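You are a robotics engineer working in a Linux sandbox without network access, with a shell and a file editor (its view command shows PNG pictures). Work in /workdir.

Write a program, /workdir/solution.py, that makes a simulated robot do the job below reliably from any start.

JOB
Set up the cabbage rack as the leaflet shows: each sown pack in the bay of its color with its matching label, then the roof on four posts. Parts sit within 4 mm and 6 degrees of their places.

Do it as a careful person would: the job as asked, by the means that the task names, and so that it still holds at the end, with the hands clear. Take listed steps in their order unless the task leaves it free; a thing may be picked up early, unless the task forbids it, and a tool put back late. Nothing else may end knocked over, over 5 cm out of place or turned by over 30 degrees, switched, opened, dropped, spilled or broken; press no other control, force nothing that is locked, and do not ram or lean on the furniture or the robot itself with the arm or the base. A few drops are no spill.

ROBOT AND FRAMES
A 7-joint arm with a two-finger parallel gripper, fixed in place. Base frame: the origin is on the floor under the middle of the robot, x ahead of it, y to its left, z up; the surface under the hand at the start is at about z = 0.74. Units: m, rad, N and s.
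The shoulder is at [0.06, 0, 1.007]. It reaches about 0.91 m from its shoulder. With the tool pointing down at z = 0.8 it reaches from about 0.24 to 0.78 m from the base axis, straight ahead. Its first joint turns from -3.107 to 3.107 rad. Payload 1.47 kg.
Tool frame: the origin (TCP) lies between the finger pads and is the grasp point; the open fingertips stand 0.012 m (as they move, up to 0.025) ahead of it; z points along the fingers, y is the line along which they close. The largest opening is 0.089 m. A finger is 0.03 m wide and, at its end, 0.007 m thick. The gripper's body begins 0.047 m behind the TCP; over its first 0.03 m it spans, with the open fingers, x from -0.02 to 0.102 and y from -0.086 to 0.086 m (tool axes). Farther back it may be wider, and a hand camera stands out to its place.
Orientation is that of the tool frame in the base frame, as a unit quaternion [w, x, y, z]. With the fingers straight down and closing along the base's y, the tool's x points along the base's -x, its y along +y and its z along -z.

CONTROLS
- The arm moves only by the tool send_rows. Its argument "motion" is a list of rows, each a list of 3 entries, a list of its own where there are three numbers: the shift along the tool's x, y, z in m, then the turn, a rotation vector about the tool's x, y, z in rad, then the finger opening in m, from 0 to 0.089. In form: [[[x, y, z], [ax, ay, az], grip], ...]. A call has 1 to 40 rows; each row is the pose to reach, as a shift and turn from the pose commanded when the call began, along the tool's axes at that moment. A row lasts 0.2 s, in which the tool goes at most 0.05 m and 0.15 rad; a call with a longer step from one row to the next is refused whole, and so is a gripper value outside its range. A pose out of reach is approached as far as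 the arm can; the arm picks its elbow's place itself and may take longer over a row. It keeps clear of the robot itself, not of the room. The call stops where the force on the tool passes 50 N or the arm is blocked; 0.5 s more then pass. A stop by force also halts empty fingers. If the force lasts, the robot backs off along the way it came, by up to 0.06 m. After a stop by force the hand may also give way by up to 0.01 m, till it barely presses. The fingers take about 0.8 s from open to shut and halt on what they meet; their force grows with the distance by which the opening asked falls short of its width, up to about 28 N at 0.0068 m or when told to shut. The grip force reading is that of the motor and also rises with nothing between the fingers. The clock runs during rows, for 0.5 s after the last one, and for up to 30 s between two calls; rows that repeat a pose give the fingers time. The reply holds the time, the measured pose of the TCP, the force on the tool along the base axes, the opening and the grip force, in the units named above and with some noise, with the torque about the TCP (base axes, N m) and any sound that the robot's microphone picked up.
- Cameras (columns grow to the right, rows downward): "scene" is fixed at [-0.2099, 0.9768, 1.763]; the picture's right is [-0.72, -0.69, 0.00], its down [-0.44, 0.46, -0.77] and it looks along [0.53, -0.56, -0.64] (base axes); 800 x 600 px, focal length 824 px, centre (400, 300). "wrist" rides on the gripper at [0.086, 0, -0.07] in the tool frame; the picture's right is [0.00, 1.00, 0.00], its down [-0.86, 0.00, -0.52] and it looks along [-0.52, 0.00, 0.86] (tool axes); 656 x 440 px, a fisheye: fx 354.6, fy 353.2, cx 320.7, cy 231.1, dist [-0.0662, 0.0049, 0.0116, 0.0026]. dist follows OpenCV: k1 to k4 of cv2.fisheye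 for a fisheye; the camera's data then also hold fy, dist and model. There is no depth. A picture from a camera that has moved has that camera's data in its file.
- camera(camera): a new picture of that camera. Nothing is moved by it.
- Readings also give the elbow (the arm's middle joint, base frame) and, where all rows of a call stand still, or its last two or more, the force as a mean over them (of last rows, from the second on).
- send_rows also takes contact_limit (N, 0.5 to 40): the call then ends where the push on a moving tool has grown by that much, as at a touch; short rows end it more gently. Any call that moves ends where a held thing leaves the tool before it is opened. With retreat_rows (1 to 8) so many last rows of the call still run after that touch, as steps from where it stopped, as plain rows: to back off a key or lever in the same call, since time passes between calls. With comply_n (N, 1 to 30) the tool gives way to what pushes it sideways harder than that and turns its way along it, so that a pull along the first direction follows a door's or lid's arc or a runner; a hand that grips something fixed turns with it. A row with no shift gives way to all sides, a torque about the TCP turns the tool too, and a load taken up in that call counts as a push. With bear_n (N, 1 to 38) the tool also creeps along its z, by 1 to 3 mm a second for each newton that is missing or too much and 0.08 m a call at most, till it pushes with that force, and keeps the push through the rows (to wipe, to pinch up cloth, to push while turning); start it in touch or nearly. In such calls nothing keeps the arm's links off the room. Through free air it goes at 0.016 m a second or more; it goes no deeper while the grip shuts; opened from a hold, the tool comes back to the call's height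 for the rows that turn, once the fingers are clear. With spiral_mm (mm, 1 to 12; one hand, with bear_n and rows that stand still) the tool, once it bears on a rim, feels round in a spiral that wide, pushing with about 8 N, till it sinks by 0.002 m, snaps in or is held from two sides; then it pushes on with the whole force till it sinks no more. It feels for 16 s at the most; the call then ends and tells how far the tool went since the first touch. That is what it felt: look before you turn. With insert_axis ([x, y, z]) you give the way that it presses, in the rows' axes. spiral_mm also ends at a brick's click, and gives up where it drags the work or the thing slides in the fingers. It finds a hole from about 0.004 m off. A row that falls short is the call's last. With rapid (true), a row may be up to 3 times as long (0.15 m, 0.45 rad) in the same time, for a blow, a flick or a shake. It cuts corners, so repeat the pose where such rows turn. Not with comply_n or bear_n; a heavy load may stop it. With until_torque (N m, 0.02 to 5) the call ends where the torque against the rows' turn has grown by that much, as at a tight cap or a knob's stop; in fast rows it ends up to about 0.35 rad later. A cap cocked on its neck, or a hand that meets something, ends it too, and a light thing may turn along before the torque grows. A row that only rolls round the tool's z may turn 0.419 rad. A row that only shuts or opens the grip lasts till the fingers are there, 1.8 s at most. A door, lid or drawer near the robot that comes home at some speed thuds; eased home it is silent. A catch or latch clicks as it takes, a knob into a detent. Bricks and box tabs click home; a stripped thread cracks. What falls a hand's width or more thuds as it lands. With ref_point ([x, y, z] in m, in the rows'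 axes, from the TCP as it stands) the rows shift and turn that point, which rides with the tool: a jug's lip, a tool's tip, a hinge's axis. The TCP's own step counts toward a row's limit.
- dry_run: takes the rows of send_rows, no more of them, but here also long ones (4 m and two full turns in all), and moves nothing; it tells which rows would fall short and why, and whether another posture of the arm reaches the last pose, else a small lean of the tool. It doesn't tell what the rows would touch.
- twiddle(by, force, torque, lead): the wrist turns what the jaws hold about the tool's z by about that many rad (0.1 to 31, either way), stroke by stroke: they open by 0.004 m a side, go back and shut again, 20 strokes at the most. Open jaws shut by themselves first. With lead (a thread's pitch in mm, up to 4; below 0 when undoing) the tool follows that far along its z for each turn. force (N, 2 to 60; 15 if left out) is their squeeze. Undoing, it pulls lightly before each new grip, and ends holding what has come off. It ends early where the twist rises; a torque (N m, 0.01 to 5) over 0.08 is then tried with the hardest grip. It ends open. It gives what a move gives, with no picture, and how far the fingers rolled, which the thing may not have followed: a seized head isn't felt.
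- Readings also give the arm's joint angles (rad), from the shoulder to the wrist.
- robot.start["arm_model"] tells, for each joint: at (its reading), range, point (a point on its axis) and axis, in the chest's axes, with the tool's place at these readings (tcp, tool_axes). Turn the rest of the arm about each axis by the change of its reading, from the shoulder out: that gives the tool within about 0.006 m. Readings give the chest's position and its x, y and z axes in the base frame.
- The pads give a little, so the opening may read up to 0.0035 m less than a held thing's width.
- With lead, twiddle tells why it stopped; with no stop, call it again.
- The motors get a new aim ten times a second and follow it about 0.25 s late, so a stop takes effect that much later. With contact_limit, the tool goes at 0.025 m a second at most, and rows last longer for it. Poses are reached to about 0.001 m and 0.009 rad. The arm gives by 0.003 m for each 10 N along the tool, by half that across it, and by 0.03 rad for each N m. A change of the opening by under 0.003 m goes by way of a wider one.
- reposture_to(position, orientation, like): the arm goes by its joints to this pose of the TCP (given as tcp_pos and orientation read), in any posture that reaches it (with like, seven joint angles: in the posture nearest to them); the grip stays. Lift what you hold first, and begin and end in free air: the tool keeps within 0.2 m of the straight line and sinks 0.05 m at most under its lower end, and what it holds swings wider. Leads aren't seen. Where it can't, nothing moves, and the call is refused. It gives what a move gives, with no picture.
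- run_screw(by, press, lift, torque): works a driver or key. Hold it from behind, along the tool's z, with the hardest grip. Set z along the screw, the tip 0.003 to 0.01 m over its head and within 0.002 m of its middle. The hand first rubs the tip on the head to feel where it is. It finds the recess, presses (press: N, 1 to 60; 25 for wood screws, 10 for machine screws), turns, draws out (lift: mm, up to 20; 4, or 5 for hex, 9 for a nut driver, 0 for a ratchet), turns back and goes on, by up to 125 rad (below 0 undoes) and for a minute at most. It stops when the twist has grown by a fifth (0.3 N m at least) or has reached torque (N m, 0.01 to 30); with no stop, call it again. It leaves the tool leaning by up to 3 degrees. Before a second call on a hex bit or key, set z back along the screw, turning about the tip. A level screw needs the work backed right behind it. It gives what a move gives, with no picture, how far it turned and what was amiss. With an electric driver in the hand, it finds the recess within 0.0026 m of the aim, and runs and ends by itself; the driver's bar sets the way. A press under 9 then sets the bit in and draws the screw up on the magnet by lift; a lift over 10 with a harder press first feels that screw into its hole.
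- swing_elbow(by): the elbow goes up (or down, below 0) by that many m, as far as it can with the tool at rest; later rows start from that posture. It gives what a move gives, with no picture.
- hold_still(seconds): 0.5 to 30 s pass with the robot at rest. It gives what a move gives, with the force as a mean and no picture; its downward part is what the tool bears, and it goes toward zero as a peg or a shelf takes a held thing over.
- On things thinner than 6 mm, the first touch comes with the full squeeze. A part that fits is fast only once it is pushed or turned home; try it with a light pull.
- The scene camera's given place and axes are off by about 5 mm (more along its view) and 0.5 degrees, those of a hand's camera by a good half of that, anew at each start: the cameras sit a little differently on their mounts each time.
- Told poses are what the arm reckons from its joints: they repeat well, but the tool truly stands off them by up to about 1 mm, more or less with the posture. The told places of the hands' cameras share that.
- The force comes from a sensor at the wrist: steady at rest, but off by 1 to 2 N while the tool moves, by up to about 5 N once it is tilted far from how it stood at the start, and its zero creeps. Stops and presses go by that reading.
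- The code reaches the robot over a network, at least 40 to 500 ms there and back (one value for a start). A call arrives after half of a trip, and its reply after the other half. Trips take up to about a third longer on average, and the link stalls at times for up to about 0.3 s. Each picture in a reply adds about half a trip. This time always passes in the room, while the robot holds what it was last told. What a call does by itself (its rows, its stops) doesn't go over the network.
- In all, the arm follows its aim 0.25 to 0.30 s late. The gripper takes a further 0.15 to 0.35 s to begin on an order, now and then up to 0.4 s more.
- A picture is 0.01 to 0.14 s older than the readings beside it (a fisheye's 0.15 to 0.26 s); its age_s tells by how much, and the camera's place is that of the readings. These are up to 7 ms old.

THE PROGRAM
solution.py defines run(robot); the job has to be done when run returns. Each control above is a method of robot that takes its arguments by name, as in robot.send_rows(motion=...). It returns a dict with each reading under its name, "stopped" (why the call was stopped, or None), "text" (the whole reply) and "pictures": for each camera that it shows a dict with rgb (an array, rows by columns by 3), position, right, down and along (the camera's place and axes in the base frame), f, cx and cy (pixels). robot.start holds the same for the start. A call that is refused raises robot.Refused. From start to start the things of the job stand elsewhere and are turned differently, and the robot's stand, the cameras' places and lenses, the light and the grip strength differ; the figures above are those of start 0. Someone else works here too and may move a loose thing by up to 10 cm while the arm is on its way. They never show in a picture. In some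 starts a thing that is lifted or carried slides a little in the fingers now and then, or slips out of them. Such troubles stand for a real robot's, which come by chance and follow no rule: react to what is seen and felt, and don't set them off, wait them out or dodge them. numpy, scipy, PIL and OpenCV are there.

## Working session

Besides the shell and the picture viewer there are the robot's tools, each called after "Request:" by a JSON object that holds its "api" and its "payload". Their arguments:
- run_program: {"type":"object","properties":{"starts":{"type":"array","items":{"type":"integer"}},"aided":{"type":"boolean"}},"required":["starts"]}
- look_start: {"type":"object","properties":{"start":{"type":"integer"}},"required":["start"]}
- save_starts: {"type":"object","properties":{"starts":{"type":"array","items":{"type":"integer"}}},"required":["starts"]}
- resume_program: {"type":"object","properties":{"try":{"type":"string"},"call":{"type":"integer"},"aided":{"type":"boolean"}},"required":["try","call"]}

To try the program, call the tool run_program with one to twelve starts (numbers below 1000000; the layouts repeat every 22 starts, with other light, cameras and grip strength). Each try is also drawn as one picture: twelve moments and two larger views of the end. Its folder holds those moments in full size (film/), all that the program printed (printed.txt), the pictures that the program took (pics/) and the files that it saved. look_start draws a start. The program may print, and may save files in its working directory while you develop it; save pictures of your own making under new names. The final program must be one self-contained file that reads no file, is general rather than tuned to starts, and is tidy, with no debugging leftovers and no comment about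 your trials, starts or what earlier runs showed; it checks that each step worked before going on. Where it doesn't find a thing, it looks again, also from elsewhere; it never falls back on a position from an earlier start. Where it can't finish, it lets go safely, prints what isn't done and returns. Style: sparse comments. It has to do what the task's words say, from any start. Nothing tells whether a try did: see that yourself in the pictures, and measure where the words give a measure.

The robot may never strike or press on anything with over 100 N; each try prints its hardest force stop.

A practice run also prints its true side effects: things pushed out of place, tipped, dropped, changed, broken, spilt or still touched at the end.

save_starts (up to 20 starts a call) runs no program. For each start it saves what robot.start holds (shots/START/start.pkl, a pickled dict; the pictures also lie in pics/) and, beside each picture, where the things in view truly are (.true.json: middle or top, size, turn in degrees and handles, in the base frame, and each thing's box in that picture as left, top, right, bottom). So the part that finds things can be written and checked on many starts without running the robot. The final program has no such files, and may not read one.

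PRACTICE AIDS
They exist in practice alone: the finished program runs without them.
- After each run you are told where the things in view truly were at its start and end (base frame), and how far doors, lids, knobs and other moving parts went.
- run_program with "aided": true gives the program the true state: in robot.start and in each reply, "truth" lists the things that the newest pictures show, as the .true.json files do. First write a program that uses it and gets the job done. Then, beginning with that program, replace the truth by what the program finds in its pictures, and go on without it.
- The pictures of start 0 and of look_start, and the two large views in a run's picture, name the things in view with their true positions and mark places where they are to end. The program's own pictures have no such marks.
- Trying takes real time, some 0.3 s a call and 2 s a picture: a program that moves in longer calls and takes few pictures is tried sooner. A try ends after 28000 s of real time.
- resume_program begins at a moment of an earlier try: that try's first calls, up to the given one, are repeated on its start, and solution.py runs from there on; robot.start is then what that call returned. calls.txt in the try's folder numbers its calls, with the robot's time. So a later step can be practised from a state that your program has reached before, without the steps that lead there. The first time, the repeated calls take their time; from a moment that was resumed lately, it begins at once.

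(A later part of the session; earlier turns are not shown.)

```bash
cd /workdir && cat src/p1z_skin.py src/p2_arm.py
```

```text
# ---------------------------------------------------------------- parts in any pose

RANDOM = np.random.default_rng(0)


def facets_of(what):
    """A part's faces, each as four corners that go round anticlockwise as seen from outside."""
    def ring(hx, hy, z, y=0.0):
        return np.array([(-hx, y - hy, z), (hx, y - hy, z), (hx, y + hy, z), (-hx, y + hy, z)])

    def walls(low, high):
        return [np.array([low[k - 1], low[k], high[k], high[k - 1]]) for k in range(len(low))]

    def solid(low, high):
        return walls(low, high) + [high, low[::-1]]

    hx, hy, h = np.array(SIZES[what]) * (0.5, 0.5, 1)
    if what == 'pack':
        cells = [solid(ring(hx - PACK_TAPER, hx - PACK_TAPER, 0, y), ring(hx, hx, h, y)) for y in CELL_PITCH * np.arange(-1, 2)]
        return [cell[k] for cell in cells for k in (0, 2, 4, 5)] + [cells[0][1], cells[2][3]]
    if what == 'label':
        return walls(ring(0.004, hy, 0), ring(hx, hy, 0.012)) + solid(ring(hx, hy, 0.012), ring(hx, hy, h))[:5]
    if what == 'post':
        return walls(circle(hx, 0, 12), circle(hx, POST_SHAFT, 12)) + walls(circle(0.005, POST_SHAFT, 6), circle(0.004, h, 6))
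    return solid(ring(hx, hy, 0), ring(hx, hy, h)) + solid(ring(BAR_SIZE[0] / 2, hy, h), ring(BAR_SIZE[0] / 2, hy, BAR_SIZE[2]))[:5]


def painted(name, points, areas):
    """Which points of a part are of which material; the first is the one that it is best known by."""
    x, y, z = points.T
    top, colour = unit(areas)[:, 2] > 0.9, colour_of(name)
    if kind(name) == 'pack':
        soil = top & (abs(x) < 0.0185) & (abs(y - CELL_PITCH * np.round(y / CELL_PITCH)) < 0.0185)
        slot = soil & (abs(y - SLOT_Y) < 0.0062)
        return {colour: ~soil | slot, 'soil': soil & ~slot}
    if kind(name) == 'label':
        patch = (abs(x) < 0.009) & (z > 0.041) & (z < 0.093)
        return {colour: ~patch, colour + ' patch': patch}
    if kind(name) == 'post':
        return {'post': z > -1}
    panel = top & (abs(x) < 0.135) & (abs(y) < 0.057) & (z < 0.02)
    return {'panel': panel & (abs(x) > 0.01), 'timber': ~panel}


class Skin:
    """Points spread over a part, to judge many poses at once; a pose is here the place of `pivot` and a rotation."""

    def __init__(self, name, count, pivot):
        facets = facets_of(kind(name))
        sizes = np.array([np.linalg.norm(np.cross(c - a, d - b)) for a, b, c, d in facets])
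        points, areas = [], []
        for (a, b, c, d), n in zip(facets, np.ceil(count * sizes / sizes.sum()).astype(int)):
            u, v = (np.arange(n)[:, None] + 0.5) / n, (np.arange(n)[:, None] + len(points)) * 0.618034 % 1
            if np.linalg.norm(b - a) < np.linalg.norm(d - a):
                u, v = v, u
            warp = a - b + c - d
            points.append(a + u * (b - a) + v * (d - a) + u * v * warp)
            areas.append(np.cross(b - a + v * warp, d - a + u * warp) / n)
        points, areas = np.vstack(points), np.vstack(areas)
        self.pivot, self.corners = pivot, np.unique(np.vstack(facets), axis=0) - pivot
        self.patches = [(material, points[rows] - pivot, areas[rows]) for material, rows in painted(name, points, areas).items()]

    def pose(self, p, R):
        return Pose(p - R @ self.pivot, R)

    def start(self, *poses):
        return np.array([pose(self.pivot) for pose in poses]), np.array([pose.R for pose in poses])

    def lowest(self, p, R):
        return p[:, 2] + (R[:, 2] @ self.corners.T).min(axis=1)

    def judge(self, views, p, R):
        """For each pose, in pixels: the evidence for it, the most that there could be, and that with nothing in the way."""
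        sums = np.zeros((3, len(p)))
        for view, (material, points, areas) in itertools.product(views, self.patches):
            eye = np.einsum('nc,ncd->nd', view.camera.p - p, R)
            facing = eye @ areas.T - (points * areas).sum(axis=1)
            n, k = np.nonzero(facing > 0)
            at = (p[:, None] + points @ R.transpose(0, 2, 1))[n, k]
            distance, uv = np.linalg.norm(at - view.camera.p, axis=1), view.project(at)
            pixels = facing[n, k] * view.focal[0] ** 2 / distance ** 3
            depth, worth = sample(view.expected, uv).T
            seen = pixels * sample(view.clear, uv) * (distance < depth + 0.012)
            shown = sample(view.material(material), uv) - EVEN
            for row, values in zip(sums, (seen * np.minimum(shown, shown * worth), seen * worth * (1 - EVEN), pixels * (1 - EVEN))):
                row += np.bincount(n, values, len(p))
        return sums

    def likeness(self, views, pose):
        """Near 1 if the pictures show the part there, below 0 if they show that it is not."""
        evidence, most, whole = self.judge(views, *self.start(pose))[:, 0]
        return evidence / max(most, 0.15 * whole, 1.0)


def climb(merit, p, R, spread, rounds, axes=np.eye(3), brood=24):
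    """Improves each of some poses by ever smaller random steps along and about the given axes; gives them best first."""
    best = merit(p, R)
    for k in range(rounds):
        size = (len(p) * brood, 6)
        steps = RANDOM.normal(size=size) * spread * (RANDOM.random(size) < 0.6) * 0.15 ** (k / rounds + 0.5 * RANDOM.random((size[0], 1)))
        tried_p = np.repeat(p, brood, axis=0) + steps[:, :3] @ axes.T
        tried_R = Rotation.from_rotvec(steps[:, 3:] @ axes.T).as_matrix() @ np.repeat(R, brood, axis=0)
        merits = merit(tried_p, tried_R)
        rows = merits.reshape(-1, brood).argmax(axis=1) + brood * np.arange(len(p))
        better = merits[rows] > best
        p[better], R[better], best[better] = tried_p[rows][better], tried_R[rows][better], merits[rows][better]
    order = np.argsort(-best)
    return p[order], R[order], best[order]


ANY_WAY, LEVEL_WAY = np.array([1, 1, 1, 25, 25, 25]), np.array([1, 1, 0, 0, 0, 20])


def find_anyhow(name, views, centre, within):
    """The pose, lying or leaning as it may, in which the pictures best show a part near `centre`."""
    coarse, fine = Skin(name, 160, centre_of(name)), Skin(name, 900, centre_of(name))
    places = RANDOM.uniform(-1, 1, (60000, 3)) * (within, within, 0.05) + (*centre[:2], TABLE + 0.05)
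    marks = [sample(v.material(coarse.patches[0][0]) * v.clear * v.expected[..., 1], v.project(places)) for v in views]
    places = places[RANDOM.choice(len(places), 9000, p=(weights := np.mean(marks, axis=0, dtype=float) ** 3 + 1e-9) / weights.sum())]
    rests = np.array([turn_between(up, UP) for group in RESTS[kind(name)] for up in group])
    R = Rotation.from_rotvec(np.outer(RANDOM.uniform(-np.pi, np.pi, 9000), UP)).as_matrix() @ RANDOM.choice(rests, 9000)
    R[6000:] = Rotation.from_quat(RANDOM.normal(size=(3000, 4))).as_matrix()
    p = places - np.einsum('ncd,nd->nc', R, RANDOM.choice(coarse.patches[0][1], 9000))
    p[:, 2] += np.where(np.arange(9000) < 3000, 1, coarse.lowest(p, R) < TABLE) * (TABLE - coarse.lowest(p, R))

    def merit(skin):
        def of(p, R):
            evidence, _, whole = skin.judge(views, p, R)
            height = skin.lowest(p, R) - TABLE
            return evidence - whole * np.maximum(0.3 * height, -20 * height - 0.03)
        return of

    best = np.argsort(-merit(coarse)(p, R))[:40]
    p, R, _ = climb(merit(coarse), p[best], R[best], 0.015 * ANY_WAY, 12)
    flipped = [R[:2] @ turn(np.pi * axis) for axis in np.eye(3)]
    p, R, merits = climb(merit(fine), np.vstack([p[:4]] + 3 * [p[:2]]), np.vstack([R[:4]] + flipped), 0.006 * ANY_WAY, 10)
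    p, R, merits = climb(merit(fine), p[:2], R[:2], 0.003 * ANY_WAY, 20)
    pose = fine.pose(p[0], R[0])
    flat = laid(name, pose, max(sum(RESTS[kind(name)], []), key=lambda up: up @ pose.R[2]))
    for start, way in ((on_bench(name, flat), LEVEL_WAY), (flat, LEVEL_WAY + np.eye(6)[2])):
        p, R, level = climb(merit(fine), *fine.start(start, start), 0.004 * way, 12)
        if level[0] > merits[0] - 0.04 * abs(merits[0]):
            pose = fine.pose(p[0], R[0])
            break
    return pose, fine.likeness(views, pose)


def find_near(name, views, pose, spread, axes=np.eye(3), pivot=None):
    """The pose near a given one in which the pictures best show a part."""
    skin = Skin(name, 900, centre_of(name) if pivot is None else pivot)
    p0, R0 = skin.start(pose)
    scale = 0.004 * skin.judge(views, p0, R0)[1, 0]

    def merit(p, R):
        strays = np.c_[(p - p0) @ axes, Rotation.from_matrix(R @ R0[0].T).as_rotvec() @ axes] / (spread + 1e-3 * spread.max())
        return skin.judge(views, p, R)[0] - scale * (strays ** 2).sum(axis=1)

    p, R, _ = climb(merit, *skin.start(*6 * [pose]), 1.5 * spread, 8, axes)
    p, R, _ = climb(merit, p[:2], R[:2], 0.4 * spread, 14, axes)
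    pose = skin.pose(p[0], R[0])
    return pose, skin.likeness(views, pose)

# ---------------------------------------------------------------- the arm

FLIP = np.diag([1.0, -1.0, -1.0])
SHOULDER = np.array([0.06, 0.0, 1.007])
UPPER_ARM, FOREARM, FOREARM_KINK, HAND_LENGTH, WRIST_OFFSET = 0.298, 0.351, 0.222, 0.247, 0.076
FOREARM_RADIUS = 0.06
CAMERA_AT = np.array([0.086, 0.0, -0.07])
OPEN = 0.089


class Setback(Exception):
    """A step did not work out."""


def tool(heading, lean=0.0, roll=0.0):
    """Tool axes: fingers down and the camera's side toward `heading`, then the fingers leant that way."""
    return turn(heading * UP) @ turn([roll, -lean, 0]) @ FLIP


def tool_angles(R):
    heading = np.arctan2(R[1, 0] + R[0, 1], R[0, 0] - R[1, 1])
    roll, lean, _ = turn_vector(turn(-heading * UP) @ R @ FLIP)
    return np.array([heading, -lean, roll])


def azimuth(point):
    return heading_of(point - SHOULDER)


def radius(point):
    return np.hypot(*(point - SHOULDER)[:2])


def wrist_of(pose):
    return pose.p - HAND_LENGTH * pose.R[:, 2]


def spare_reach(pose):
    """By how much a pose lies within the arm's reach, toward its outer or its inner limit."""
    v = wrist_of(pose) - SHOULDER
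    along = v @ pose.R[:, 2]
    across = np.sqrt(max(v @ v - along ** 2, 0))
    return min(UPPER_ARM + FOREARM - np.hypot(across - WRIST_OFFSET, along), np.hypot(v[0], v[1]) - 0.2)


def forearm(pose):
    """About where the forearm ends, its direction from the elbow, and how far the hand is bent in from its line."""
    z, outward = pose.R[:, 2], heading_vector(azimuth(wrist_of(pose)))
    end = wrist_of(pose) - WRIST_OFFSET * unit(outward - z * (outward @ z))
    far = np.linalg.norm(end - SHOULDER)
    slope = np.arcsin((end[2] - SHOULDER[2]) / far) - np.arccos(min(1, (far ** 2 + FOREARM ** 2 - UPPER_ARM ** 2) / (2 * far * FOREARM)))
    return end, np.cos(slope) * outward + np.sin(slope) * UP, slope - FOREARM_KINK - np.arctan2(z[2], z @ outward)


def wrist_twist(pose):
    """About how far the last joint is from the middle of its range."""
    return wrap(tool_angles(pose.R)[0] - azimuth(wrist_of(pose)))


def comfortable(pose, twist=2.95):
    return spare_reach(pose) > 0.006 and abs(wrist_twist(pose)) < twist and forearm(pose)[2] > -1.0


def within_reach(pose, spare=0.01):
    for _ in range(40):
        if spare_reach(pose) >= spare:
            break
        outward = heading_vector(azimuth(wrist_of(pose)))
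        pose = pose.shifted((0.01 if radius(wrist_of(pose)) < 0.3 else -0.01) * outward)
    return pose


def box_distance(points, boxes):
    middle, half = boxes.mean(axis=1), (boxes[:, 1] - boxes[:, 0]) / 2
    d = np.abs(points[:, None].astype(np.float32) - middle) - half
    return (np.linalg.norm(np.maximum(d, 0), axis=2) + np.minimum(d.max(axis=2), 0)).min(initial=1.0)


def clearance(pose, gap, obstacles):
    """The least distance of the hand and the forearm from the bench and the obstacles, up to 0.03 m."""
    boxes = hand_boxes(gap)
    middle, half = boxes.mean(axis=1), (boxes[:, 1] - boxes[:, 0]) / 2
    end, along, _ = forearm(pose)
    least = min((pose(middle)[:, 2] - half @ np.abs(pose.R[2])).min() - TABLE, end[2] - FOREARM_RADIUS - TABLE, 0.03)
    high = obstacles[obstacles[:, 2] > min(end[2], end[2] - FOREARM * along[2]) - FOREARM_RADIUS - 0.03] - end
    beside = high - np.outer(np.clip(high @ along, -FOREARM, 0), along)
    points = pose.local(obstacles)
    near = (np.abs(points - (0.03, 0, -0.14)) < (0.11, 0.12, 0.2)).all(axis=1)
    return min(least, box_distance(points[near], boxes), np.linalg.norm(beside, axis=1).min(initial=1.0) - FOREARM_RADIUS)


def load_clearance(name, pose, obstacles):
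    """The same for a carried part, with some room under it in case that it slides."""
    box = corners_of(SIZES[kind(name)]) - np.outer((0.012, 0), UP)
    points = pose.local(obstacles)
    near = ((points > box[0] - 0.03) & (points < box[1] + 0.03)).all(axis=1)
    return min(box_distance(points[near], box[None]), pose(box_corners(box))[:, 2].min() - TABLE)


class Arm:
    def __init__(self, robot):
        self.robot, self.grip = robot, OPEN
        self.read(robot.start)

    def read(self, reply, aim=None):
        w, x, y, z = reply['orientation']
        self.pose = Pose(reply['tcp_pos'], Rotation.from_quat([x, y, z, w]).as_matrix())
        self.gap, self.joints = reply['finger_gap'], np.array(reply['joint angles'])
        self.force = np.array(reply['ft_force'])
        # Rows count from the commanded pose, which is not told; it is followed here and drawn toward the readings.
        if aim is None or aim.distance(self.pose) > 0.003 or aim.angle(self.pose) > 0.025:
            self.aim = self.pose
        else:
            self.aim = Pose(aim.p + 0.3 * (self.pose.p - aim.p), aim.R @ turn(0.3 * turn_vector(aim.R.T @ self.pose.R)))

    def follow(self, poses, **options):
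        """Runs through the poses, one a row; tells whether it got to the end without a stop."""
        for first in range(0, len(poses), 40):
            part = poses[first:first + 40]
            steps = [self.aim.inverse() @ pose for pose in part]
            rows = [[step.p.tolist(), turn_vector(step.R).tolist(), float(self.grip)] for step in steps]
            reply = self.robot.send_rows(motion=rows, **options)
            self.read(reply, None if reply['stopped'] else part[-1])
            if reply['stopped'] or self.pose.distance(part[-1]) > 0.006 or self.pose.angle(part[-1]) > 0.04:
                'as much as was asked' in str(reply['stopped']) or note('   STOP', reply['stopped'], self.pose.p, part[-1].p, self.force, self.gap, self.joints)  # DEV
                return False
        return True

    def route(self, goals, step=0.035, swing=0.12):
        """Rows through the goals, in arcs about the shoulder, with the hand turning the way that the last joint allows."""
        poses, here = [], self.aim
        twist = -self.joints[6] + wrap(wrist_twist(here) + self.joints[6])
        for goal in goals:
            before, after = (np.r_[radius(pose.p), pose.p[2], azimuth(pose.p), tool_angles(pose.R)] for pose in (here, goal))
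            change = np.r_[after[:2] - before[:2], wrap(after[2:] - before[2:])]
            twist += change[3] - wrap(azimuth(wrist_of(goal)) - azimuth(wrist_of(here)))
            if abs(twist) > np.pi + 0.3 or (abs(twist) > np.pi and abs(change[3]) > 0.6):
                change[3] += wrap(twist) - twist
                twist = wrap(twist)
            length = np.linalg.norm([*change[:2], change[2] * max(before[0], after[0])])
            count = int(np.ceil(max(length / step, np.abs(change[3:]).sum() / swing, 1e-6)))
            for r, z, side, *angles in before + np.outer(np.arange(1, count + 1) / count, change):
                poses.append(Pose([*(SHOULDER + r * heading_vector(side))[:2], z], tool(*angles)))
            here = goal
        return poses

    def move(self, *goals, step=0.035):
        poses = self.route(goals, step)
        if not self.follow(poses + 2 * poses[-1:]):
            raise Setback('the arm was stopped on its way')

    def shift(self, by, step=0.02):
        self.move(self.aim.shifted(by), step=step)

    def feel(self, by, limit, step=0.005):
        """Shifts slowly and stops at a touch; tells whether it touched."""
        return not self.follow(self.route([self.aim.shifted(by)], step), contact_limit=limit)

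        if opening != self.grip:
            self.grip = opening
            self.follow(3 * [self.aim])

    def settle(self):
        self.read(self.robot.hold_still(seconds=0.5), self.aim)

    def square_elbow(self):
        """Brings the elbow back over the line from the shoulder to the hand; for free air only."""
        x, y, z, w = Rotation.from_matrix(self.aim.R).as_quat()
        like = [float(azimuth(self.aim.p)), 0.0, 0.0, 1.7, 0.0, 1.4, float(-wrist_twist(self.aim))]
        self.read(self.robot.reposture_to(position=self.aim.p.tolist(), orientation=[w, x, y, z], like=like))
        note('   reposture', self.joints)  # DEV
```

```bash
cd /workdir && cat src/p3_job.py
```

```text
# ---------------------------------------------------------------- the bench

Hold = collections.namedtuple('Hold', 'name pose grip')


class Bench:
    """What is known of the things on the bench, and the looks and moves that keep clear of them."""

    def __init__(self, robot):
        self.robot, self.arm = robot, Arm(robot)
        self.grey, self.fix, self.ground = None, np.zeros(6), None
        self.at, self.bays, self.lost, self.fallen, self.held = {}, {}, {}, set(), None
        self.on = {name: (block, Pose([x, 0, BLOCK_FLOOR]))
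                   for block, names, seats in (('post block', POSTS, POST_SEATS), ('label block', LABELS, LABEL_SEATS))
                   for name, x in zip(names, seats)}

    def riders(self, name):
        direct = [rider for rider, (carrier, _) in self.on.items() if carrier == name]
        return direct + [further for rider in direct for further in self.riders(rider)]

    def place(self, name, pose):
        """Notes a thing's pose, and with it that of all that it carries."""
        self.at[name] = pose
        if name in self.on:
            self.on[name] = self.on[name][0], self.at[self.on[name][0]].inverse() @ pose
        for rider, (carrier, where) in list(self.on.items()):
            if carrier == name:
                self.place(rider, pose @ where)

    def forget(self, name):
        self.on.pop(name, None)
        self.fallen.discard(name)
        return self.at.pop(name)

    def model(self, name):
        riders = self.riders(name)
        if name == 'post block':
            return post_block_model([POSTS.index(post) for post in riders])
        if name == 'label block':
            return label_block_model()
        if name == 'rack':
            packs = [pack for pack in PACKS if pack in riders]
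            model = rack_model([self.bays[pack] for pack in packs], [POSTS.index(post) for post in POSTS if post in riders])
            for pack in packs:
                model.include(pack_model(colour_of(pack)), self.on[pack][1], 0.25)
        else:
            model = roof_model() if name == 'roof' else pack_model(colour_of(name))
        if name in ['rack'] + self.riders('rack') and name != 'roof':
            model.solids = [(self.at[name].inverse() @ self.at[rider], SIZES[kind(rider)]) for rider in self.riders('rack')]
        return model

    def obstacles(self, without=None):
        return np.vstack([np.zeros((0, 3))] + [pose(SHAPES[kind(name)]) for name, pose in self.at.items() if name != without])

    def room(self, pose, obstacles):
        least = clearance(pose, self.arm.gap, obstacles)
        return min(least, load_clearance(self.held.name, pose @ self.held.pose, obstacles)) if self.held else least

    @property
    def load(self):
        return self.arm.pose @ self.held.pose

    def travel(self, goal):
        """Takes the hand and its load to a pose by the lowest way that is clear."""
        arm, obstacles = self.arm, self.obstacles()
        start = arm.aim
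        ends = [self.room(pose, obstacles) for pose in (start, goal)]
        high, best = max(start.p[2], goal.p[2]), None
        for height, inward in [(None, 0)] + [(high + up, inward) for up in (0, 0.03, 0.06, 0.1, 0.15, 0.22) for inward in (0, 0.08)]:
            goals = [goal]
            if height is not None:
                over = [within_reach(pose.shifted((height - pose.p[2]) * UP), min(0.01, spare_reach(pose))) for pose in (start, goal)]
                drawn = [within_reach(pose.shifted(-inward * heading_vector(azimuth(pose.p)))) for pose in over]
                goals = [over[0], *(drawn if inward else []), over[1], goal]
            poses = arm.route(goals, 0.015, 0.12)
            merit = min(spare_reach(pose) for pose in poses) - min(0.004, spare_reach(start), spare_reach(goal)) + 1e-4
            for pose in poses:
                if best is not None and merit < best[0]:
                    break
                wanted = min(0.012, *[end - 0.001 + 0.15 * np.hypot(*(pose.p - at.p)[:2]) for end, at in zip(ends, (start, goal))])
                merit = min(merit, self.room(pose, obstacles) - wanted)
            if best is None or merit > best[0]:
                best = merit, goals
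            if merit >= 0:
                break
        if best[0] < 0: note('   tight way', best[0], ends, goal.p)  # DEV
        if best[0] < -0.008 or ends[1] < 0.001:
            raise Setback('no clear way')
        arm.move(*best[1])

    def go_up(self):
        side = azimuth(self.arm.aim.p)
        self.travel(Pose(SHOULDER + 0.5 * heading_vector(side) + 0.12 * UP, tool(side)))

    def limber_up(self):
        if (abs(self.arm.joints[2]) > 0.8 or abs(self.arm.joints[4]) > 1.5) and not self.held:
            self.go_up()
            self.arm.square_elbow()

    def look(self):
        picture = self.robot.camera(camera='wrist')['pictures']['wrist']
        return View(picture, self.grey, self.fix, self.arm.pose, self.arm.gap)

    def without_load(self, view):
        if self.held:
            view.cover(self.load(SHAPES[kind(self.held.name)]))
        return view

    def look_at(self, point, height, back=0.0, heading=None):
        """A picture of a point from about `height` above it and `back` before it, or as near to that as can be."""
        heading = azimuth(point) if heading is None else heading
        obstacles, options = self.obstacles(), []
        for further, higher, off in itertools.product((0, 0.04, 0.08, 0.14, 0.2, -0.04, -0.08, -0.12), (0, 0.04, 0.1), (0, -10, -20, 10)):
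            eye = point + (height + higher) * UP - (back + further) * heading_vector(heading)
            R = tool(heading, np.arctan2(back + further, height + higher) + (24 + off) * DEG)
            options.append((abs(further) + higher + 0.002 * abs(off), Pose(eye - R @ CAMERA_AT, R)))
        for _, pose in sorted(options, key=lambda option: option[0]):
            if spare_reach(pose) > 0.015 and comfortable(pose) and self.room(pose, obstacles) > 0.02:
                self.travel(pose)
                return self.without_load(self.look())
        raise Setback('no place to look from')

    def taken(self, name):
        others = ['rack', 'roof'] + (['post block', 'label block'] if 'block' in name else [])
        return [(self.at[other], SIZES[other]) for other in others if other in self.at and other != name and other not in self.on]

    def spot(self, name, view, centre, within):
        """Searches a picture for a thing that stands on the bench; gives the best pose and a score, over 1 if sure."""
        model = self.model(name)
        pose, score = search(view, model, centre, within, taken=self.taken(name))
        pose, quality = fit([view], model, pose)
        sure = score > 0.5 and quality > 0.5 and agreement(view, model, pose) > 0.72
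        return self.facing(name, pose), sure + 0.6 * score + 0.3 * quality

    def facing(self, name, pose):
        """Of the two ways that a two-sided thing can be read, the one known before, else that of the rack."""
        like = self.at.get(name, self.at.get('rack'))
        if name in PACKS or name == 'rack' or like is None or pose.R[:, 0] @ like.R[:, 0] >= 0:
            return pose
        return pose @ Pose(np.zeros(3), turn(np.pi * UP))

    def measure(self, name, view):
        """Updates a thing's pose from a picture, also if it has been moved; tells whether it was seen."""
        model, known = self.model(name), self.at[name]
        near, _ = search(view, model, known.p, 0.03, known.yaw + np.arange(-12, 13, 3) * DEG)
        fits = [fit([view], model, start) for start in (known, near)]
        scores = [(quality, agreement(view, model, pose)) for pose, quality in fits]
        best = int(sum(scores[1]) > sum(scores[0]) + 0.03)
        pose, (quality, score) = fits[best][0], scores[best]
        note('   measure', name, best, quality, score, (pose.p - known.p) * 1000, wrap(pose.yaw - known.yaw) / DEG, off_truth(name, pose))  # DEV
        if quality < 0.55 or score < 0.72 or pose.distance(known) > 0.006:
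            pose, score = self.spot(name, view, known.p, 0.16)
            note('   searched', name, score, (pose.p - known.p) * 1000)  # DEV
            if score < 1:
                return False
        self.place(name, pose)
        return True

    def glance(self, view, but=None):
        """Measures anew all that stands loose and is well in sight."""
        for name in STANDING:
            if name in self.at and name != but and name not in self.on and name not in self.fallen:
                top = self.at[name](outline(*np.array(SIZES[kind(name)][:2]) / 2, SIZES[kind(name)][2], 0.02))
                if view.sees(top).all() and np.linalg.norm(top - view.camera.p, axis=1).max() < 0.45:
                    self.measure(name, view)

    def sweeps(self):
        middle = azimuth(self.at['rack'].p if 'rack' in self.at else self.arm.pose.p)
        return [(middle + side * DEG, 0.42) for side in (0, 38, -34, 20, -20, 60, -55, 90, -85) if abs(middle + side * DEG) < 2.2]

    def look_out(self, heading, out):
        """A picture from high up, and the place on the bench that it is aimed at."""
        self.travel(Pose(SHOULDER + out * heading_vector(heading) + 0.1 * UP, tool(heading, 40 * DEG)))
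        return self.without_load(self.look()), SHOULDER + (out + 0.13) * heading_vector(heading)

    def survey(self, names):
        """Sweeps the bench from above till the named things are found; gives the picture that shows each best."""
        found = {name: (0.0, None, None) for name in names}
        sweeps, followed = self.sweeps(), set()
        for count in range(len(sweeps) + len(names)):
            doubtful = [name for name in names if found[name][0] < (1.65 if count < 5 else 1)]
            hints = [name for name in doubtful if name not in followed and count >= 3]
            if hints:
                followed.add(hints[0])
                heading, out = azimuth(found[hints[0]][1].p), np.clip(radius(found[hints[0]][1].p) - 0.15, 0.42, 0.66)
            elif doubtful and sweeps:
                heading, out = sweeps.pop(0)
            else:
                break
            view, centre = self.look_out(heading, out)
            for name in names:
                pose, score = self.spot(name, view, centre, 0.42)
                if score > found[name][0]:
                    found[name] = score, pose, view
                    if score > 1:
                        self.place(name, pose)
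            note('survey', heading / DEG, out, *['%s %.2f' % (n[:3], f[0]) for n, f in found.items()])  # DEV
        missing = [name for name in names if found[name][0] < 1]
        if missing:
            raise Setback('not found: ' + ', '.join(missing))
        return {name: found[name][2] for name in names}

    def locate(self, name, height=0.26):
        """Looks at a thing from close by; if it is not there, from higher up and then all over the bench."""
        for rise in (0, 0.14, None):
            if rise is None:
                self.survey([name])
            view = self.look_at(self.at[name].p + 0.04 * UP, height + (rise or 0))
            if self.measure(name, view):
                return view
        raise Setback(name + ' not found')

    def for_finding(self, name, view):
        """The view, told of all else that is known to be in it."""
        things = [(pose(SHAPES[kind(other)]), 0 if other == 'leaflet' or colour_of(other) == colour_of(name) or kind(other) == kind(name) == 'post' else 0.4)
                  for other, pose in self.at.items() if other != name]
        if name in PACKS + LABELS:
            things.append((self.tag(self.bays[colour_of(name) + ' pack']) + 0.006 * UP, 0))
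        view.expect(things)
        return view

    def tag(self, bay):
        return self.at['rack'](lattice((bay - 2) * BAY_PITCH + span(-0.018, 0.018, 0.006), -0.068, RACK_SIZE[2]))

    def hunt(self, name):
        """Finds a part that has got away, however it lies: first near where it was last, then all over the bench."""
        hint, height = np.r_[self.lost[name][:2], TABLE], 0.36 if name in POSTS + ['roof'] else 0.27
        self.arm.set_grip(OPEN)
        for sweep in [None] + self.sweeps():
            view, centre = self.look_out(*sweep) if sweep else (self.look_at(hint, height + 0.08), hint)
            pose, likeness = find_anyhow(name, [self.for_finding(name, view)], centre, 0.36 if sweep else 0.25)
            note('   hunt', name, likeness, pose(centre_of(name)), pose.R[2], off_truth(name, pose))  # DEV
            if likeness < 0.25:
                continue
            centre = np.r_[pose(centre_of(name))[:2], TABLE]
            aside = 0.09 * heading_vector(azimuth(centre) + np.pi / 2)
            views = [self.look_at(centre + k * aside, height, back, azimuth(centre)) for k, back in ((-1, -0.03), (0, 0.11), (1, -0.03))]
            for view in views:
                self.glance(view)
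            pose, likeness = find_anyhow(name, [self.for_finding(name, view) for view in views], centre, 0.12)
            note('   hunted', name, likeness, pose(centre_of(name)), pose.R[2], off_truth(name, pose))  # DEV
            if likeness > 0.4:
                del self.lost[name]
                self.at[name] = pose
                if not (name in STANDING and pose.tilt < 3 * DEG and pose.p[2] < TABLE + 0.004 and self.measure(name, views[0])):
                    self.fallen.add(name)
                return
        raise Setback('the %s is not to be found' % name)

    def get_to_know(self):
        """Finds everything, and the hand camera's true place on its mount."""
        arm = self.arm
        self.grey = bench_grey(self.robot.start['pictures']['wrist']['rgb'])
        first = View(self.robot.start['pictures']['wrist'], self.grey, self.fix, arm.pose, arm.gap)
        pose, score = self.spot('rack', first, arm.pose.p, 0.5)
        arm.move(within_reach(Pose([*arm.pose.p[:2], 1.1], arm.aim.R)))
        if score < 1:
            self.survey(['rack'])
        else:
            self.at['rack'] = pose
        views = self.survey(STANDING)
        rack = self.at['rack']
        view = self.look_at(rack([0, 0.04, 0.04]), 0.4)
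        if not self.measure('rack', view):
            view = self.locate('rack', 0.4)
        rack = self.at['rack']
        self.at['leaflet'], _ = search(view, leaflet_model(), rack([0, 0.17, 0]), 0.14, rack.yaw + np.arange(-30, 31, 2) * DEG)
        self.calibrate(view)
        for name in STANDING[1:]:
            views[name].correct(self.fix)
            pose, score = self.spot(name, views[name], self.at[name].p, 0.04)
            if score > 1:
                self.place(name, pose)
        self.ground = cv2.convexHull(np.vstack([self.at[name](SHAPES[kind(name)])[:, :2] for name in STANDING]).astype(np.float32))

    def calibrate(self, overview):
        rack, model, views = self.at['rack'], self.model('rack'), [overview]
        back = rack.yaw + np.pi / 2
        for heading, lean, height in ((90, 0, 0.25), (0, 0, 0.17), (-90, 0, 0.25), (0, 30, 0.17)):
            self.travel(within_reach(Pose(rack([0, -0.03, height]), tool(back + heading * DEG, lean * DEG)), 0.03))
            views.append(self.look())
        fix = self.fix.copy()
        pose, quality = fit(views, model, rack, reach=0.008, fix=fix)
        note('calibrated', fix * 1000, quality, off_truth('rack', pose))  # DEV
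        if quality < 0.7:
            raise Setback('the pictures of the rack do not agree')
        self.fix, self.at['rack'] = fix, pose
        self.bays = match_colours([overview, views[-1]], [self.tag(bay) for bay in range(5)], PACKS)


def match_colours(views, places, names):
    """Which of the places, each a set of points, shows the colour of which part."""
    shares = np.nan_to_num([[[view.share(colour_of(name), points) for points in places] for name in names] for view in views]).max(axis=0)
    rows = range(len(names))
    order = max(itertools.permutations(rows), key=lambda order: shares[rows, order].sum())
    note('   colours', order, shares[rows, order])  # DEV
    if shares[rows, order].min() < 0.06:
        raise Setback('the colours could not be told')
    return dict(zip(names, order))
```

```bash
cd /workdir && cat src/p3z_plan.py src/dev.py
```

```text
# ---------------------------------------------------------------- grasps

# A grip: the lines along which the fingers may close, the width there, the opening asked for, and places for the pads.
Grip = collections.namedtuple('Grip', 'axes width squeeze points')
GRIPS = {'pack': [Grip((X, -X), 0.042, 0.0, lattice(0, (0, -0.02, 0.02, -0.034, 0.034, -0.046, 0.046), 0.045)),
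                  Grip((UP, -UP), 0.058, 0.0, lattice(0, (-0.0205, 0.0205, -0.046, 0.046), 0.029))],
         'label': [Grip((Y, -Y), 0.002, 0.0, lattice(0, 0, (0.062, 0.075, 0.088))),
                   Grip((X, -X), 0.022, 0.019, lattice(0, 0, (0.08, 0.088, 0.07, 0.055, 0.04)))],
         'post': [Grip(circle(1, 0, 24), 0.016, 0.0, lattice(0, 0, (0.152, 0.166, 0.135, 0.115, 0.09, 0.06)))],
         'roof': [Grip((X, -X), 0.02, 0.0, lattice(0, (0, -0.03, 0.03), 0.0265))]}

# A socket: how deep a part goes in, the turns that fit, where the part waits before it, and the touch that stops it.
Socket = collections.namedtuple('Socket', 'depth turns before touch')
SOCKETS = {'pack': Socket(0.03, (0,), 0.0, 5), 'label': Socket(0.036, (0, 180), 0.043, 3),
           'post': Socket(0.03, range(0, 360, 15), 0.022, 6), 'roof': Socket(0.021, (0, 180), 0.0, 6)}
Grasp = collections.namedtuple('Grasp', 'name hand grip width touch')
HOVER, LIFT, PAD, OVER_FLOOR = 0.026, 0.046, 0.012, 0.005
NOTHING = np.zeros((0, 3))


def backed(hand, by):
    return hand.shifted(-by * hand.R[:, 2])


def lean_of(R):
    return np.arctan2(R[2, 0], -R[2, 2])


def grasps(name, pose, up, seating):
    """Grasps on a part, best first, that leave the hand above it when its direction `up` is turned upward."""
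    what, options = kind(name), []
    surface, righting = pose(SHAPES[what]), turn_between(pose.R @ up, UP)
    liked = 16 * DEG if what == 'post' else 0
    for grip in GRIPS[what]:
        slants = range(-42, 43, 6) if what == 'pack' and not seating else (0,)
        for y in (pose.R @ axis for axis in grip.axes if abs(axis @ up) < 0.6 and abs(pose.R[2] @ axis) < 0.75):
            down = unit(y * y[2] - UP)
            steepest = np.array([np.cross(y, down), y, down]).T
            for lean, slant in itertools.product(range(-68, 69, 4), slants):
                R = steepest @ turn(lean * DEG * Y) @ turn(slant * DEG * X)
                later = righting @ R
                if max(R[2, 2], later[2, 2]) < -0.37:
                    twist = abs(wrap(heading_of(R[:, 0]) - azimuth(pose.p)))
                    cost = 0.15 * np.hypot(lean_of(R) - liked, lean_of(later) - liked) + 0.04 * twist + 0.3 * abs(y[2])
                    options += [(cost / DEG + abs(slant) + 1.5 * k, R, grip, point, slant) for k, point in enumerate(pose(grip.points))]
    for _, R, grip, point, slant in sorted(options, key=lambda option: option[0]):
        tip, width = fingertip(grip.width), grip.width
        hand = Pose(point - (tip - PAD) * R[:, 2], R)
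        if spare_reach(hand) < -0.01:
            continue
        points = hand.local(surface)
        if slant:
            between = points[(abs(points[:, 0]) < 0.016) & (points[:, 2] < tip), 1]
            hand, width = hand.shifted((between.max() + between.min()) / 2 * R[:, 1]), np.ptp(between)
        floor = surface[np.hypot(*(surface - point)[:, :2].T) < 0.03, 2].min()
        if seating and what == 'pack' and pose.tilt < 20 * DEG:
            floor += SOCKETS[what].depth - 0.002
        floor += 0.0095 * (what == 'roof')
        rise = floor + OVER_FLOOR - hand(lattice((-0.016, 0.016), 0, tip))[:, 2].min()
        if width < OPEN - 0.008:
            yield Grasp(name, hand.shifted(max(rise, 0) * UP), grip, width, rise > 0 and name in LABELS + POSTS)


def access(hand, width, obstacles, surface=NOTHING):
    """The room that there is to come to a grasp or to leave it, and the opening for that."""
    best = (-1.0, OPEN)
    for play in (0.024, 0.017, 0.011, 0.0055) if clearance(hand, width, obstacles) > 0.0015 else ():
        opening = min(OPEN, width + play)
        if play / 2 > best[0] and clearance(hand, opening, surface) > 0.001:
            rooms = [clearance(backed(hand, by), opening, obstacles) for by in (0, 0.02, 0.045, 0.075)]
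            best = max(best, (min((opening - width) / 2, *rooms), opening))
    return best


def standoff(hand, surface):
    """How far back the hand is well clear of a part."""
    return next((by for by in np.arange(0.04, 0.11, 0.01) if clearance(backed(hand, by), 0.0, surface) > 0.018), 0.11)


def resting(name, inhand, up, point, heading):
    """The pose in which a held part rests on the bench at a point, with the hand turned to a heading."""
    R = turn_between(up, UP)
    R = turn((heading - tool_angles(R @ inhand.R.T)[0]) * UP) @ R
    return on_bench(name, Pose(point - R @ centre_of(name), R))


def nearest_rests(ups, upward):
    return sorted((up for up in ups if up @ upward > -0.3), key=lambda up: -up @ upward)[:2]


class Planner(Bench):
    """Chooses how to take a part and where to bring it: stage 0 is its seat, the others are the groups of RESTS."""

    def __init__(self, robot):
        super().__init__(robot)
        self.failed = []

    def seat(self, name):
        """What carries a part in the end, and the part's pose there."""
        if name in LABELS:
            carrier, where = colour_of(name) + ' pack', [0, SLOT_Y, SLOT_FLOOR]
        elif name in PACKS:
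            carrier, where = 'rack', [(self.bays[name] - 2) * BAY_PITCH, 0, RACK_FLOOR]
        else:
            carrier, where = 'rack', [*HOLES[POSTS.index(name)], RACK_FLOOR] if name in POSTS else [0, 0, RACK_FLOOR + POST_SHAFT]
        return carrier, self.at[carrier] @ Pose(where)

    def way_in(self, name, inhand, width, obstacles, like):
        """The seat, turned to suit a hand that now has the pose `like`, if the hand can bring the part there."""
        socket, seat = SOCKETS[kind(name)], self.seat(name)[1]
        seats = [Pose(seat.p, seat.R @ turn(angle * DEG * UP)) for angle in socket.turns]
        options = [(wrist_twist(seat @ inhand.inverse()), seat) for seat in seats]
        now = wrist_twist(like)
        for _, seat in sorted(options, key=lambda option: abs(option[0]) + 0.5 * abs(option[0] - now))[:11]:
            hand = seat @ inhand.inverse()
            over = hand.shifted((socket.depth + HOVER) * UP)
            twist = np.pi if hand.R[:, 2] @ heading_vector(azimuth(hand.p)) > 0.55 else 2.3
            if (comfortable(hand, twist) and comfortable(over, twist) and clearance(over, width, obstacles) > 0.008
                    and access(hand, width, obstacles)[0] > 0.0015):
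                return seat

    def can_take(self, grasp, pose, obstacles, room):
        """The opening for a grasp, if the hand can get there and lift the part."""
        hand = grasp.hand
        if (comfortable(hand) and comfortable(hand.shifted(LIFT * UP)) and comfortable(backed(hand, 0.07))
                and not any(hand.distance(other) < 0.012 and hand.angle(other) < 10 * DEG for other in self.failed)):
            left, opening = access(hand, grasp.width, obstacles, pose(SHAPES[kind(grasp.name)]))
            if left > room and clearance(hand.shifted(LIFT / 2 * UP), grasp.width, obstacles) > 0.001:
                return opening

    def plan(self, name, pose, stage, room):
        """The best grasp from which a part at that pose can be brought to a stage."""
        obstacles = self.obstacles(name)
        for up in nearest_rests(RESTS[kind(name)][stage - 1], pose.R[2]) if stage else [UP]:
            for grasp in itertools.islice(grasps(name, pose, up, stage == 0), 1500):
                inhand = grasp.hand.inverse() @ pose
                if not comfortable(grasp.hand) or clearance(grasp.hand, grasp.width, NOTHING) < room:
                    continue
                if stage:
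                    hand = resting(name, inhand, up, SHOULDER + 0.55 * X, np.pi / 3) @ inhand.inverse()
                    if not comfortable(hand) or clearance(hand, grasp.width, NOTHING) < 0.004:
                        continue
                if self.can_take(grasp, pose, obstacles, room) and (stage or self.way_in(name, inhand, grasp.width, obstacles, grasp.hand)):
                    return grasp

    def choose(self, names):
        """The grasp on one of the parts that brings it farthest."""
        for stage, room, name in itertools.product(range(len(RESTS[kind(names[0])]) + 1), (0.004, 0.002), names):
            grasp = self.plan(name, self.at[name], stage, room)
            if grasp:
                note('   plan', name, stage, room, self.at[name].local(grasp.hand.p) * 1000, tool_angles(grasp.hand.R) / DEG, grasp.width, grasp.touch)  # DEV
                return grasp

    def on_ground(self, points):
        return all(cv2.pointPolygonTest(self.ground, tuple(map(float, point[:2])), False) >= 0 for point in points)

    def free_place(self):
        """Where to set the held part down, in a way that lets the next grasp bring it farther if there is one."""
        name, inhand, _ = self.held
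        obstacles, here, shape = self.obstacles(), self.load.p, SHAPES[kind(name)][::7]
        around = cKDTree(obstacles[:, :2])
        points = [SHOULDER + r * heading_vector(side * DEG) for r in (0.4, 0.46, 0.52, 0.58, 0.64) for side in range(-80, 81, 5)]
        options = [(point, twist) for point in points if self.on_ground([point]) and around.query(point[:2])[0] > 0.035
                   for twist in range(-165, 166, 15)]
        options.sort(key=lambda option: np.hypot(*(option[0] - here)[:2]) + 0.001 * abs(option[1]))
        for stage, ups in enumerate(RESTS[kind(name)] + [[self.load.R[2]]], 1):
            for up, (room, foresee) in itertools.product(nearest_rests(ups, -inhand.R[2])[:1], ((0.03, True), (0.012, True), (0.012, False))):
                misses = collections.Counter()
                for point, twist in options:
                    if misses[twist] > 1:
                        continue
                    place = resting(name, inhand, up, point, azimuth(point) + twist * DEG)
                    hand = (place @ inhand.inverse()).shifted(0.004 * UP)
                    if clearance(hand, self.arm.gap, NOTHING) < 0.002:
                        break
                    if (comfortable(hand) and comfortable(hand.shifted(HOVER * UP)) and around.query(place(shape)[:, :2])[0].min() > room
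                            and self.on_ground(place(shape[::5])) and access(hand, self.arm.gap, obstacles)[0] > 0.002):
                        if not foresee or any(self.plan(name, place, earlier, 0.004) for earlier in range(min(stage, len(RESTS[kind(name)])))):
                            note('   free place', stage, room, foresee, twist, place.p)  # DEV
                            return place
                        misses[twist] += 1
        raise Setback('no free place for the ' + name)

    def plan_drag(self, name):
        """The hand's pose with shut fingers on top of a part, and a shift that draws the part into the open."""
        pose, obstacles = self.at[name], self.obstacles(name)
        surface = pose(SHAPES[kind(name)])
        walls = cKDTree(obstacles[obstacles[:, 2] > surface[:, 2].min() + 0.005, :2])

        def freedom(by):
            return np.minimum(walls.query((surface[::5] + by)[:, :2])[0], 0.04).mean()

        def merit(by):
            centre = pose(centre_of(name)) + by
            return freedom(by) + min(0, 5 * (freedom(by / 4) - freedom(0))) - 0.3 * max(0, abs(radius(centre) - 0.52) - 0.12)

        longest = pose.R[:, np.argmax(SIZES[kind(name)])]
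        for by in sorted(circle(0.045, 0, 12), key=lambda by: -merit(by))[:3]:
            for lean, along, roll, twist in itertools.product((0, 20, 40), (0, 0.02, -0.02, 0.04, -0.04), (0, 15, -15), (0, 30, -30, 60, -60, 90, -90)):
                over = pose(centre_of(name)) + along * longest
                point = np.r_[over[:2], surface[np.argsort(np.hypot(*(surface - over)[:, :2].T))[:12], 2].max()]
                R = tool(azimuth(point) + twist * DEG, lean * DEG, roll * DEG)
                hand = Pose(point - R @ (-0.014 * np.sign(lean), 0, fingertip(0)), R)
                way = [hand.shifted(shift + 0.006 * UP) for shift in (0.03 * UP, 0 * by, by / 2, by)]
                if (all(comfortable(at) and clearance(at, 0.0, obstacles) > 0.003 for at in way)
                        and not any(hand.distance(other) < 0.012 for other in self.failed)):
                    return hand, by
        raise Setback('the %s cannot be got at' % name)



import pickle, traceback, time
_LOG, _TRUTH, _NOTES, _T = [], [], [], [0]
def _fmt(v):
    if isinstance(v, np.ndarray): return '[' + ' '.join(('%.3f' if np.abs(v).max(initial=0) < 1.2 and len(v) == 3 and abs(v[2]) > .7 and False else '%.3g') % x for x in np.round(v, 4).ravel()) + ']'
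    if isinstance(v, (float, np.floating)): return '%.3g' % v
    if isinstance(v, list) and v and isinstance(v[0], float): return _fmt(np.array(v))
    return str(v)[:220]
def note(*a):
    _NOTES.append('%d %.0fs ' % (len(_LOG) + _N0[0], _T[0]) + ' '.join(_fmt(v) for v in a))
def off_truth(name, pose):
    full, h = {'rack': ('rack base', .02), 'roof': ('rack roof', .017), 'post': ('roof post', .103), 'post block': ('post block', .02), 'label block': ('label block', .018),
               'pack': (colour_of(name) + ' cell pack', .029), 'label': (colour_of(name) + ' stake label', .05)}[kind(name)]
    c = pose([0, 0, h]); T = [t for t in _TRUTH if t['name'] == full]
    if not T: return ''
    t = min(T, key=lambda t: np.linalg.norm(c - t['centre']))
    return 'T[%.1f %.1f %.1f y%.1f t%d]' % (*((c - t['centre']) * 1000), wrap(2 * (pose.yaw - t['yaw'] * DEG)) / 2 / DEG, t['tilt']) + ('' if abs(pose.tilt / DEG - t['tilt']) < 1.5 else '!tilt%.0f' % (pose.tilt / DEG))
_STATES, _RESUME = [], None
def _src(v):
    if isinstance(v, Pose): return 'Pose(%s, %s)' % (_src(v.p), _src(v.R))
    if isinstance(v, np.ndarray): return 'np.array(%r, "%s")' % (v.tolist(), v.dtype)
    if hasattr(v, '_fields'): return type(v).__name__ + '(' + ', '.join(map(_src, v)) + ')'
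    if isinstance(v, dict): return '{' + ', '.join(_src(k) + ': ' + _src(x) for k, x in v.items()) + '}'
    if isinstance(v, (list, tuple, set)): return type(v).__name__ + '([' + ', '.join(map(_src, v)) + '])'
    return repr(v.item() if isinstance(v, np.generic) else v)
def checkpoint(job, *what):
    note('STEP', *what)
    _STATES.append('%d %s' % (len(_LOG) + _N0[0], _src([{k: v for k, v in o.__dict__.items() if k not in ('robot', 'arm')} for o in (job, job.arm)])))
def restore(job):
    if _RESUME: job.__dict__.update(_RESUME[0]); job.arm.__dict__.update(_RESUME[1])
_N0 = [0]
_DROPS = {}
def sabotage(job):
    pass
class _Spy:
    def __init__(s, robot): s._r = robot; s.start = robot.start; s.Refused = robot.Refused
    def __getattr__(s, name):
        f = getattr(s._r, name)
        def call(**kw):
            r = f(**kw); c = dict(r); _T[0] = r.get('t', _T[0])
            if r.get('truth'): _TRUTH[:] = r['truth'] if isinstance(r['truth'], list) else r['truth']['things']
            c['pictures'] = {k: {**p, 'rgb': cv2.imencode('.png', p['rgb'])[1]} for k, p in r.get('pictures', {}).items()}
            _LOG.append((name, kw, c))
            if any('sound' in k or 'heard' in k for k in r): note('   SOUND', [v for k, v in r.items() if 'sound' in k or 'heard' in k])
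            return r
        return call
_run = run
def run(robot):
    t0 = time.process_time()
    try:
        _run(_Spy(robot))
    except Exception as e:
        note('CRASH', repr(e), [(f.name, f.lineno) for f in traceback.extract_tb(e.__traceback__)][3:]); print('CRASH', repr(e)); open('crash.txt', 'w').write(traceback.format_exc())
        _Spy(robot).camera(camera='wrist'); _Spy(robot).camera(camera='scene')
    finally:
        note('cpu', time.process_time() - t0)
        pickle.dump((robot.start, _LOG), open('log.pkl', 'wb')); open('states.txt', 'w').write('\n'.join(_STATES)); open('notes.txt', 'w').write('\n'.join(_NOTES) + '\n')
```

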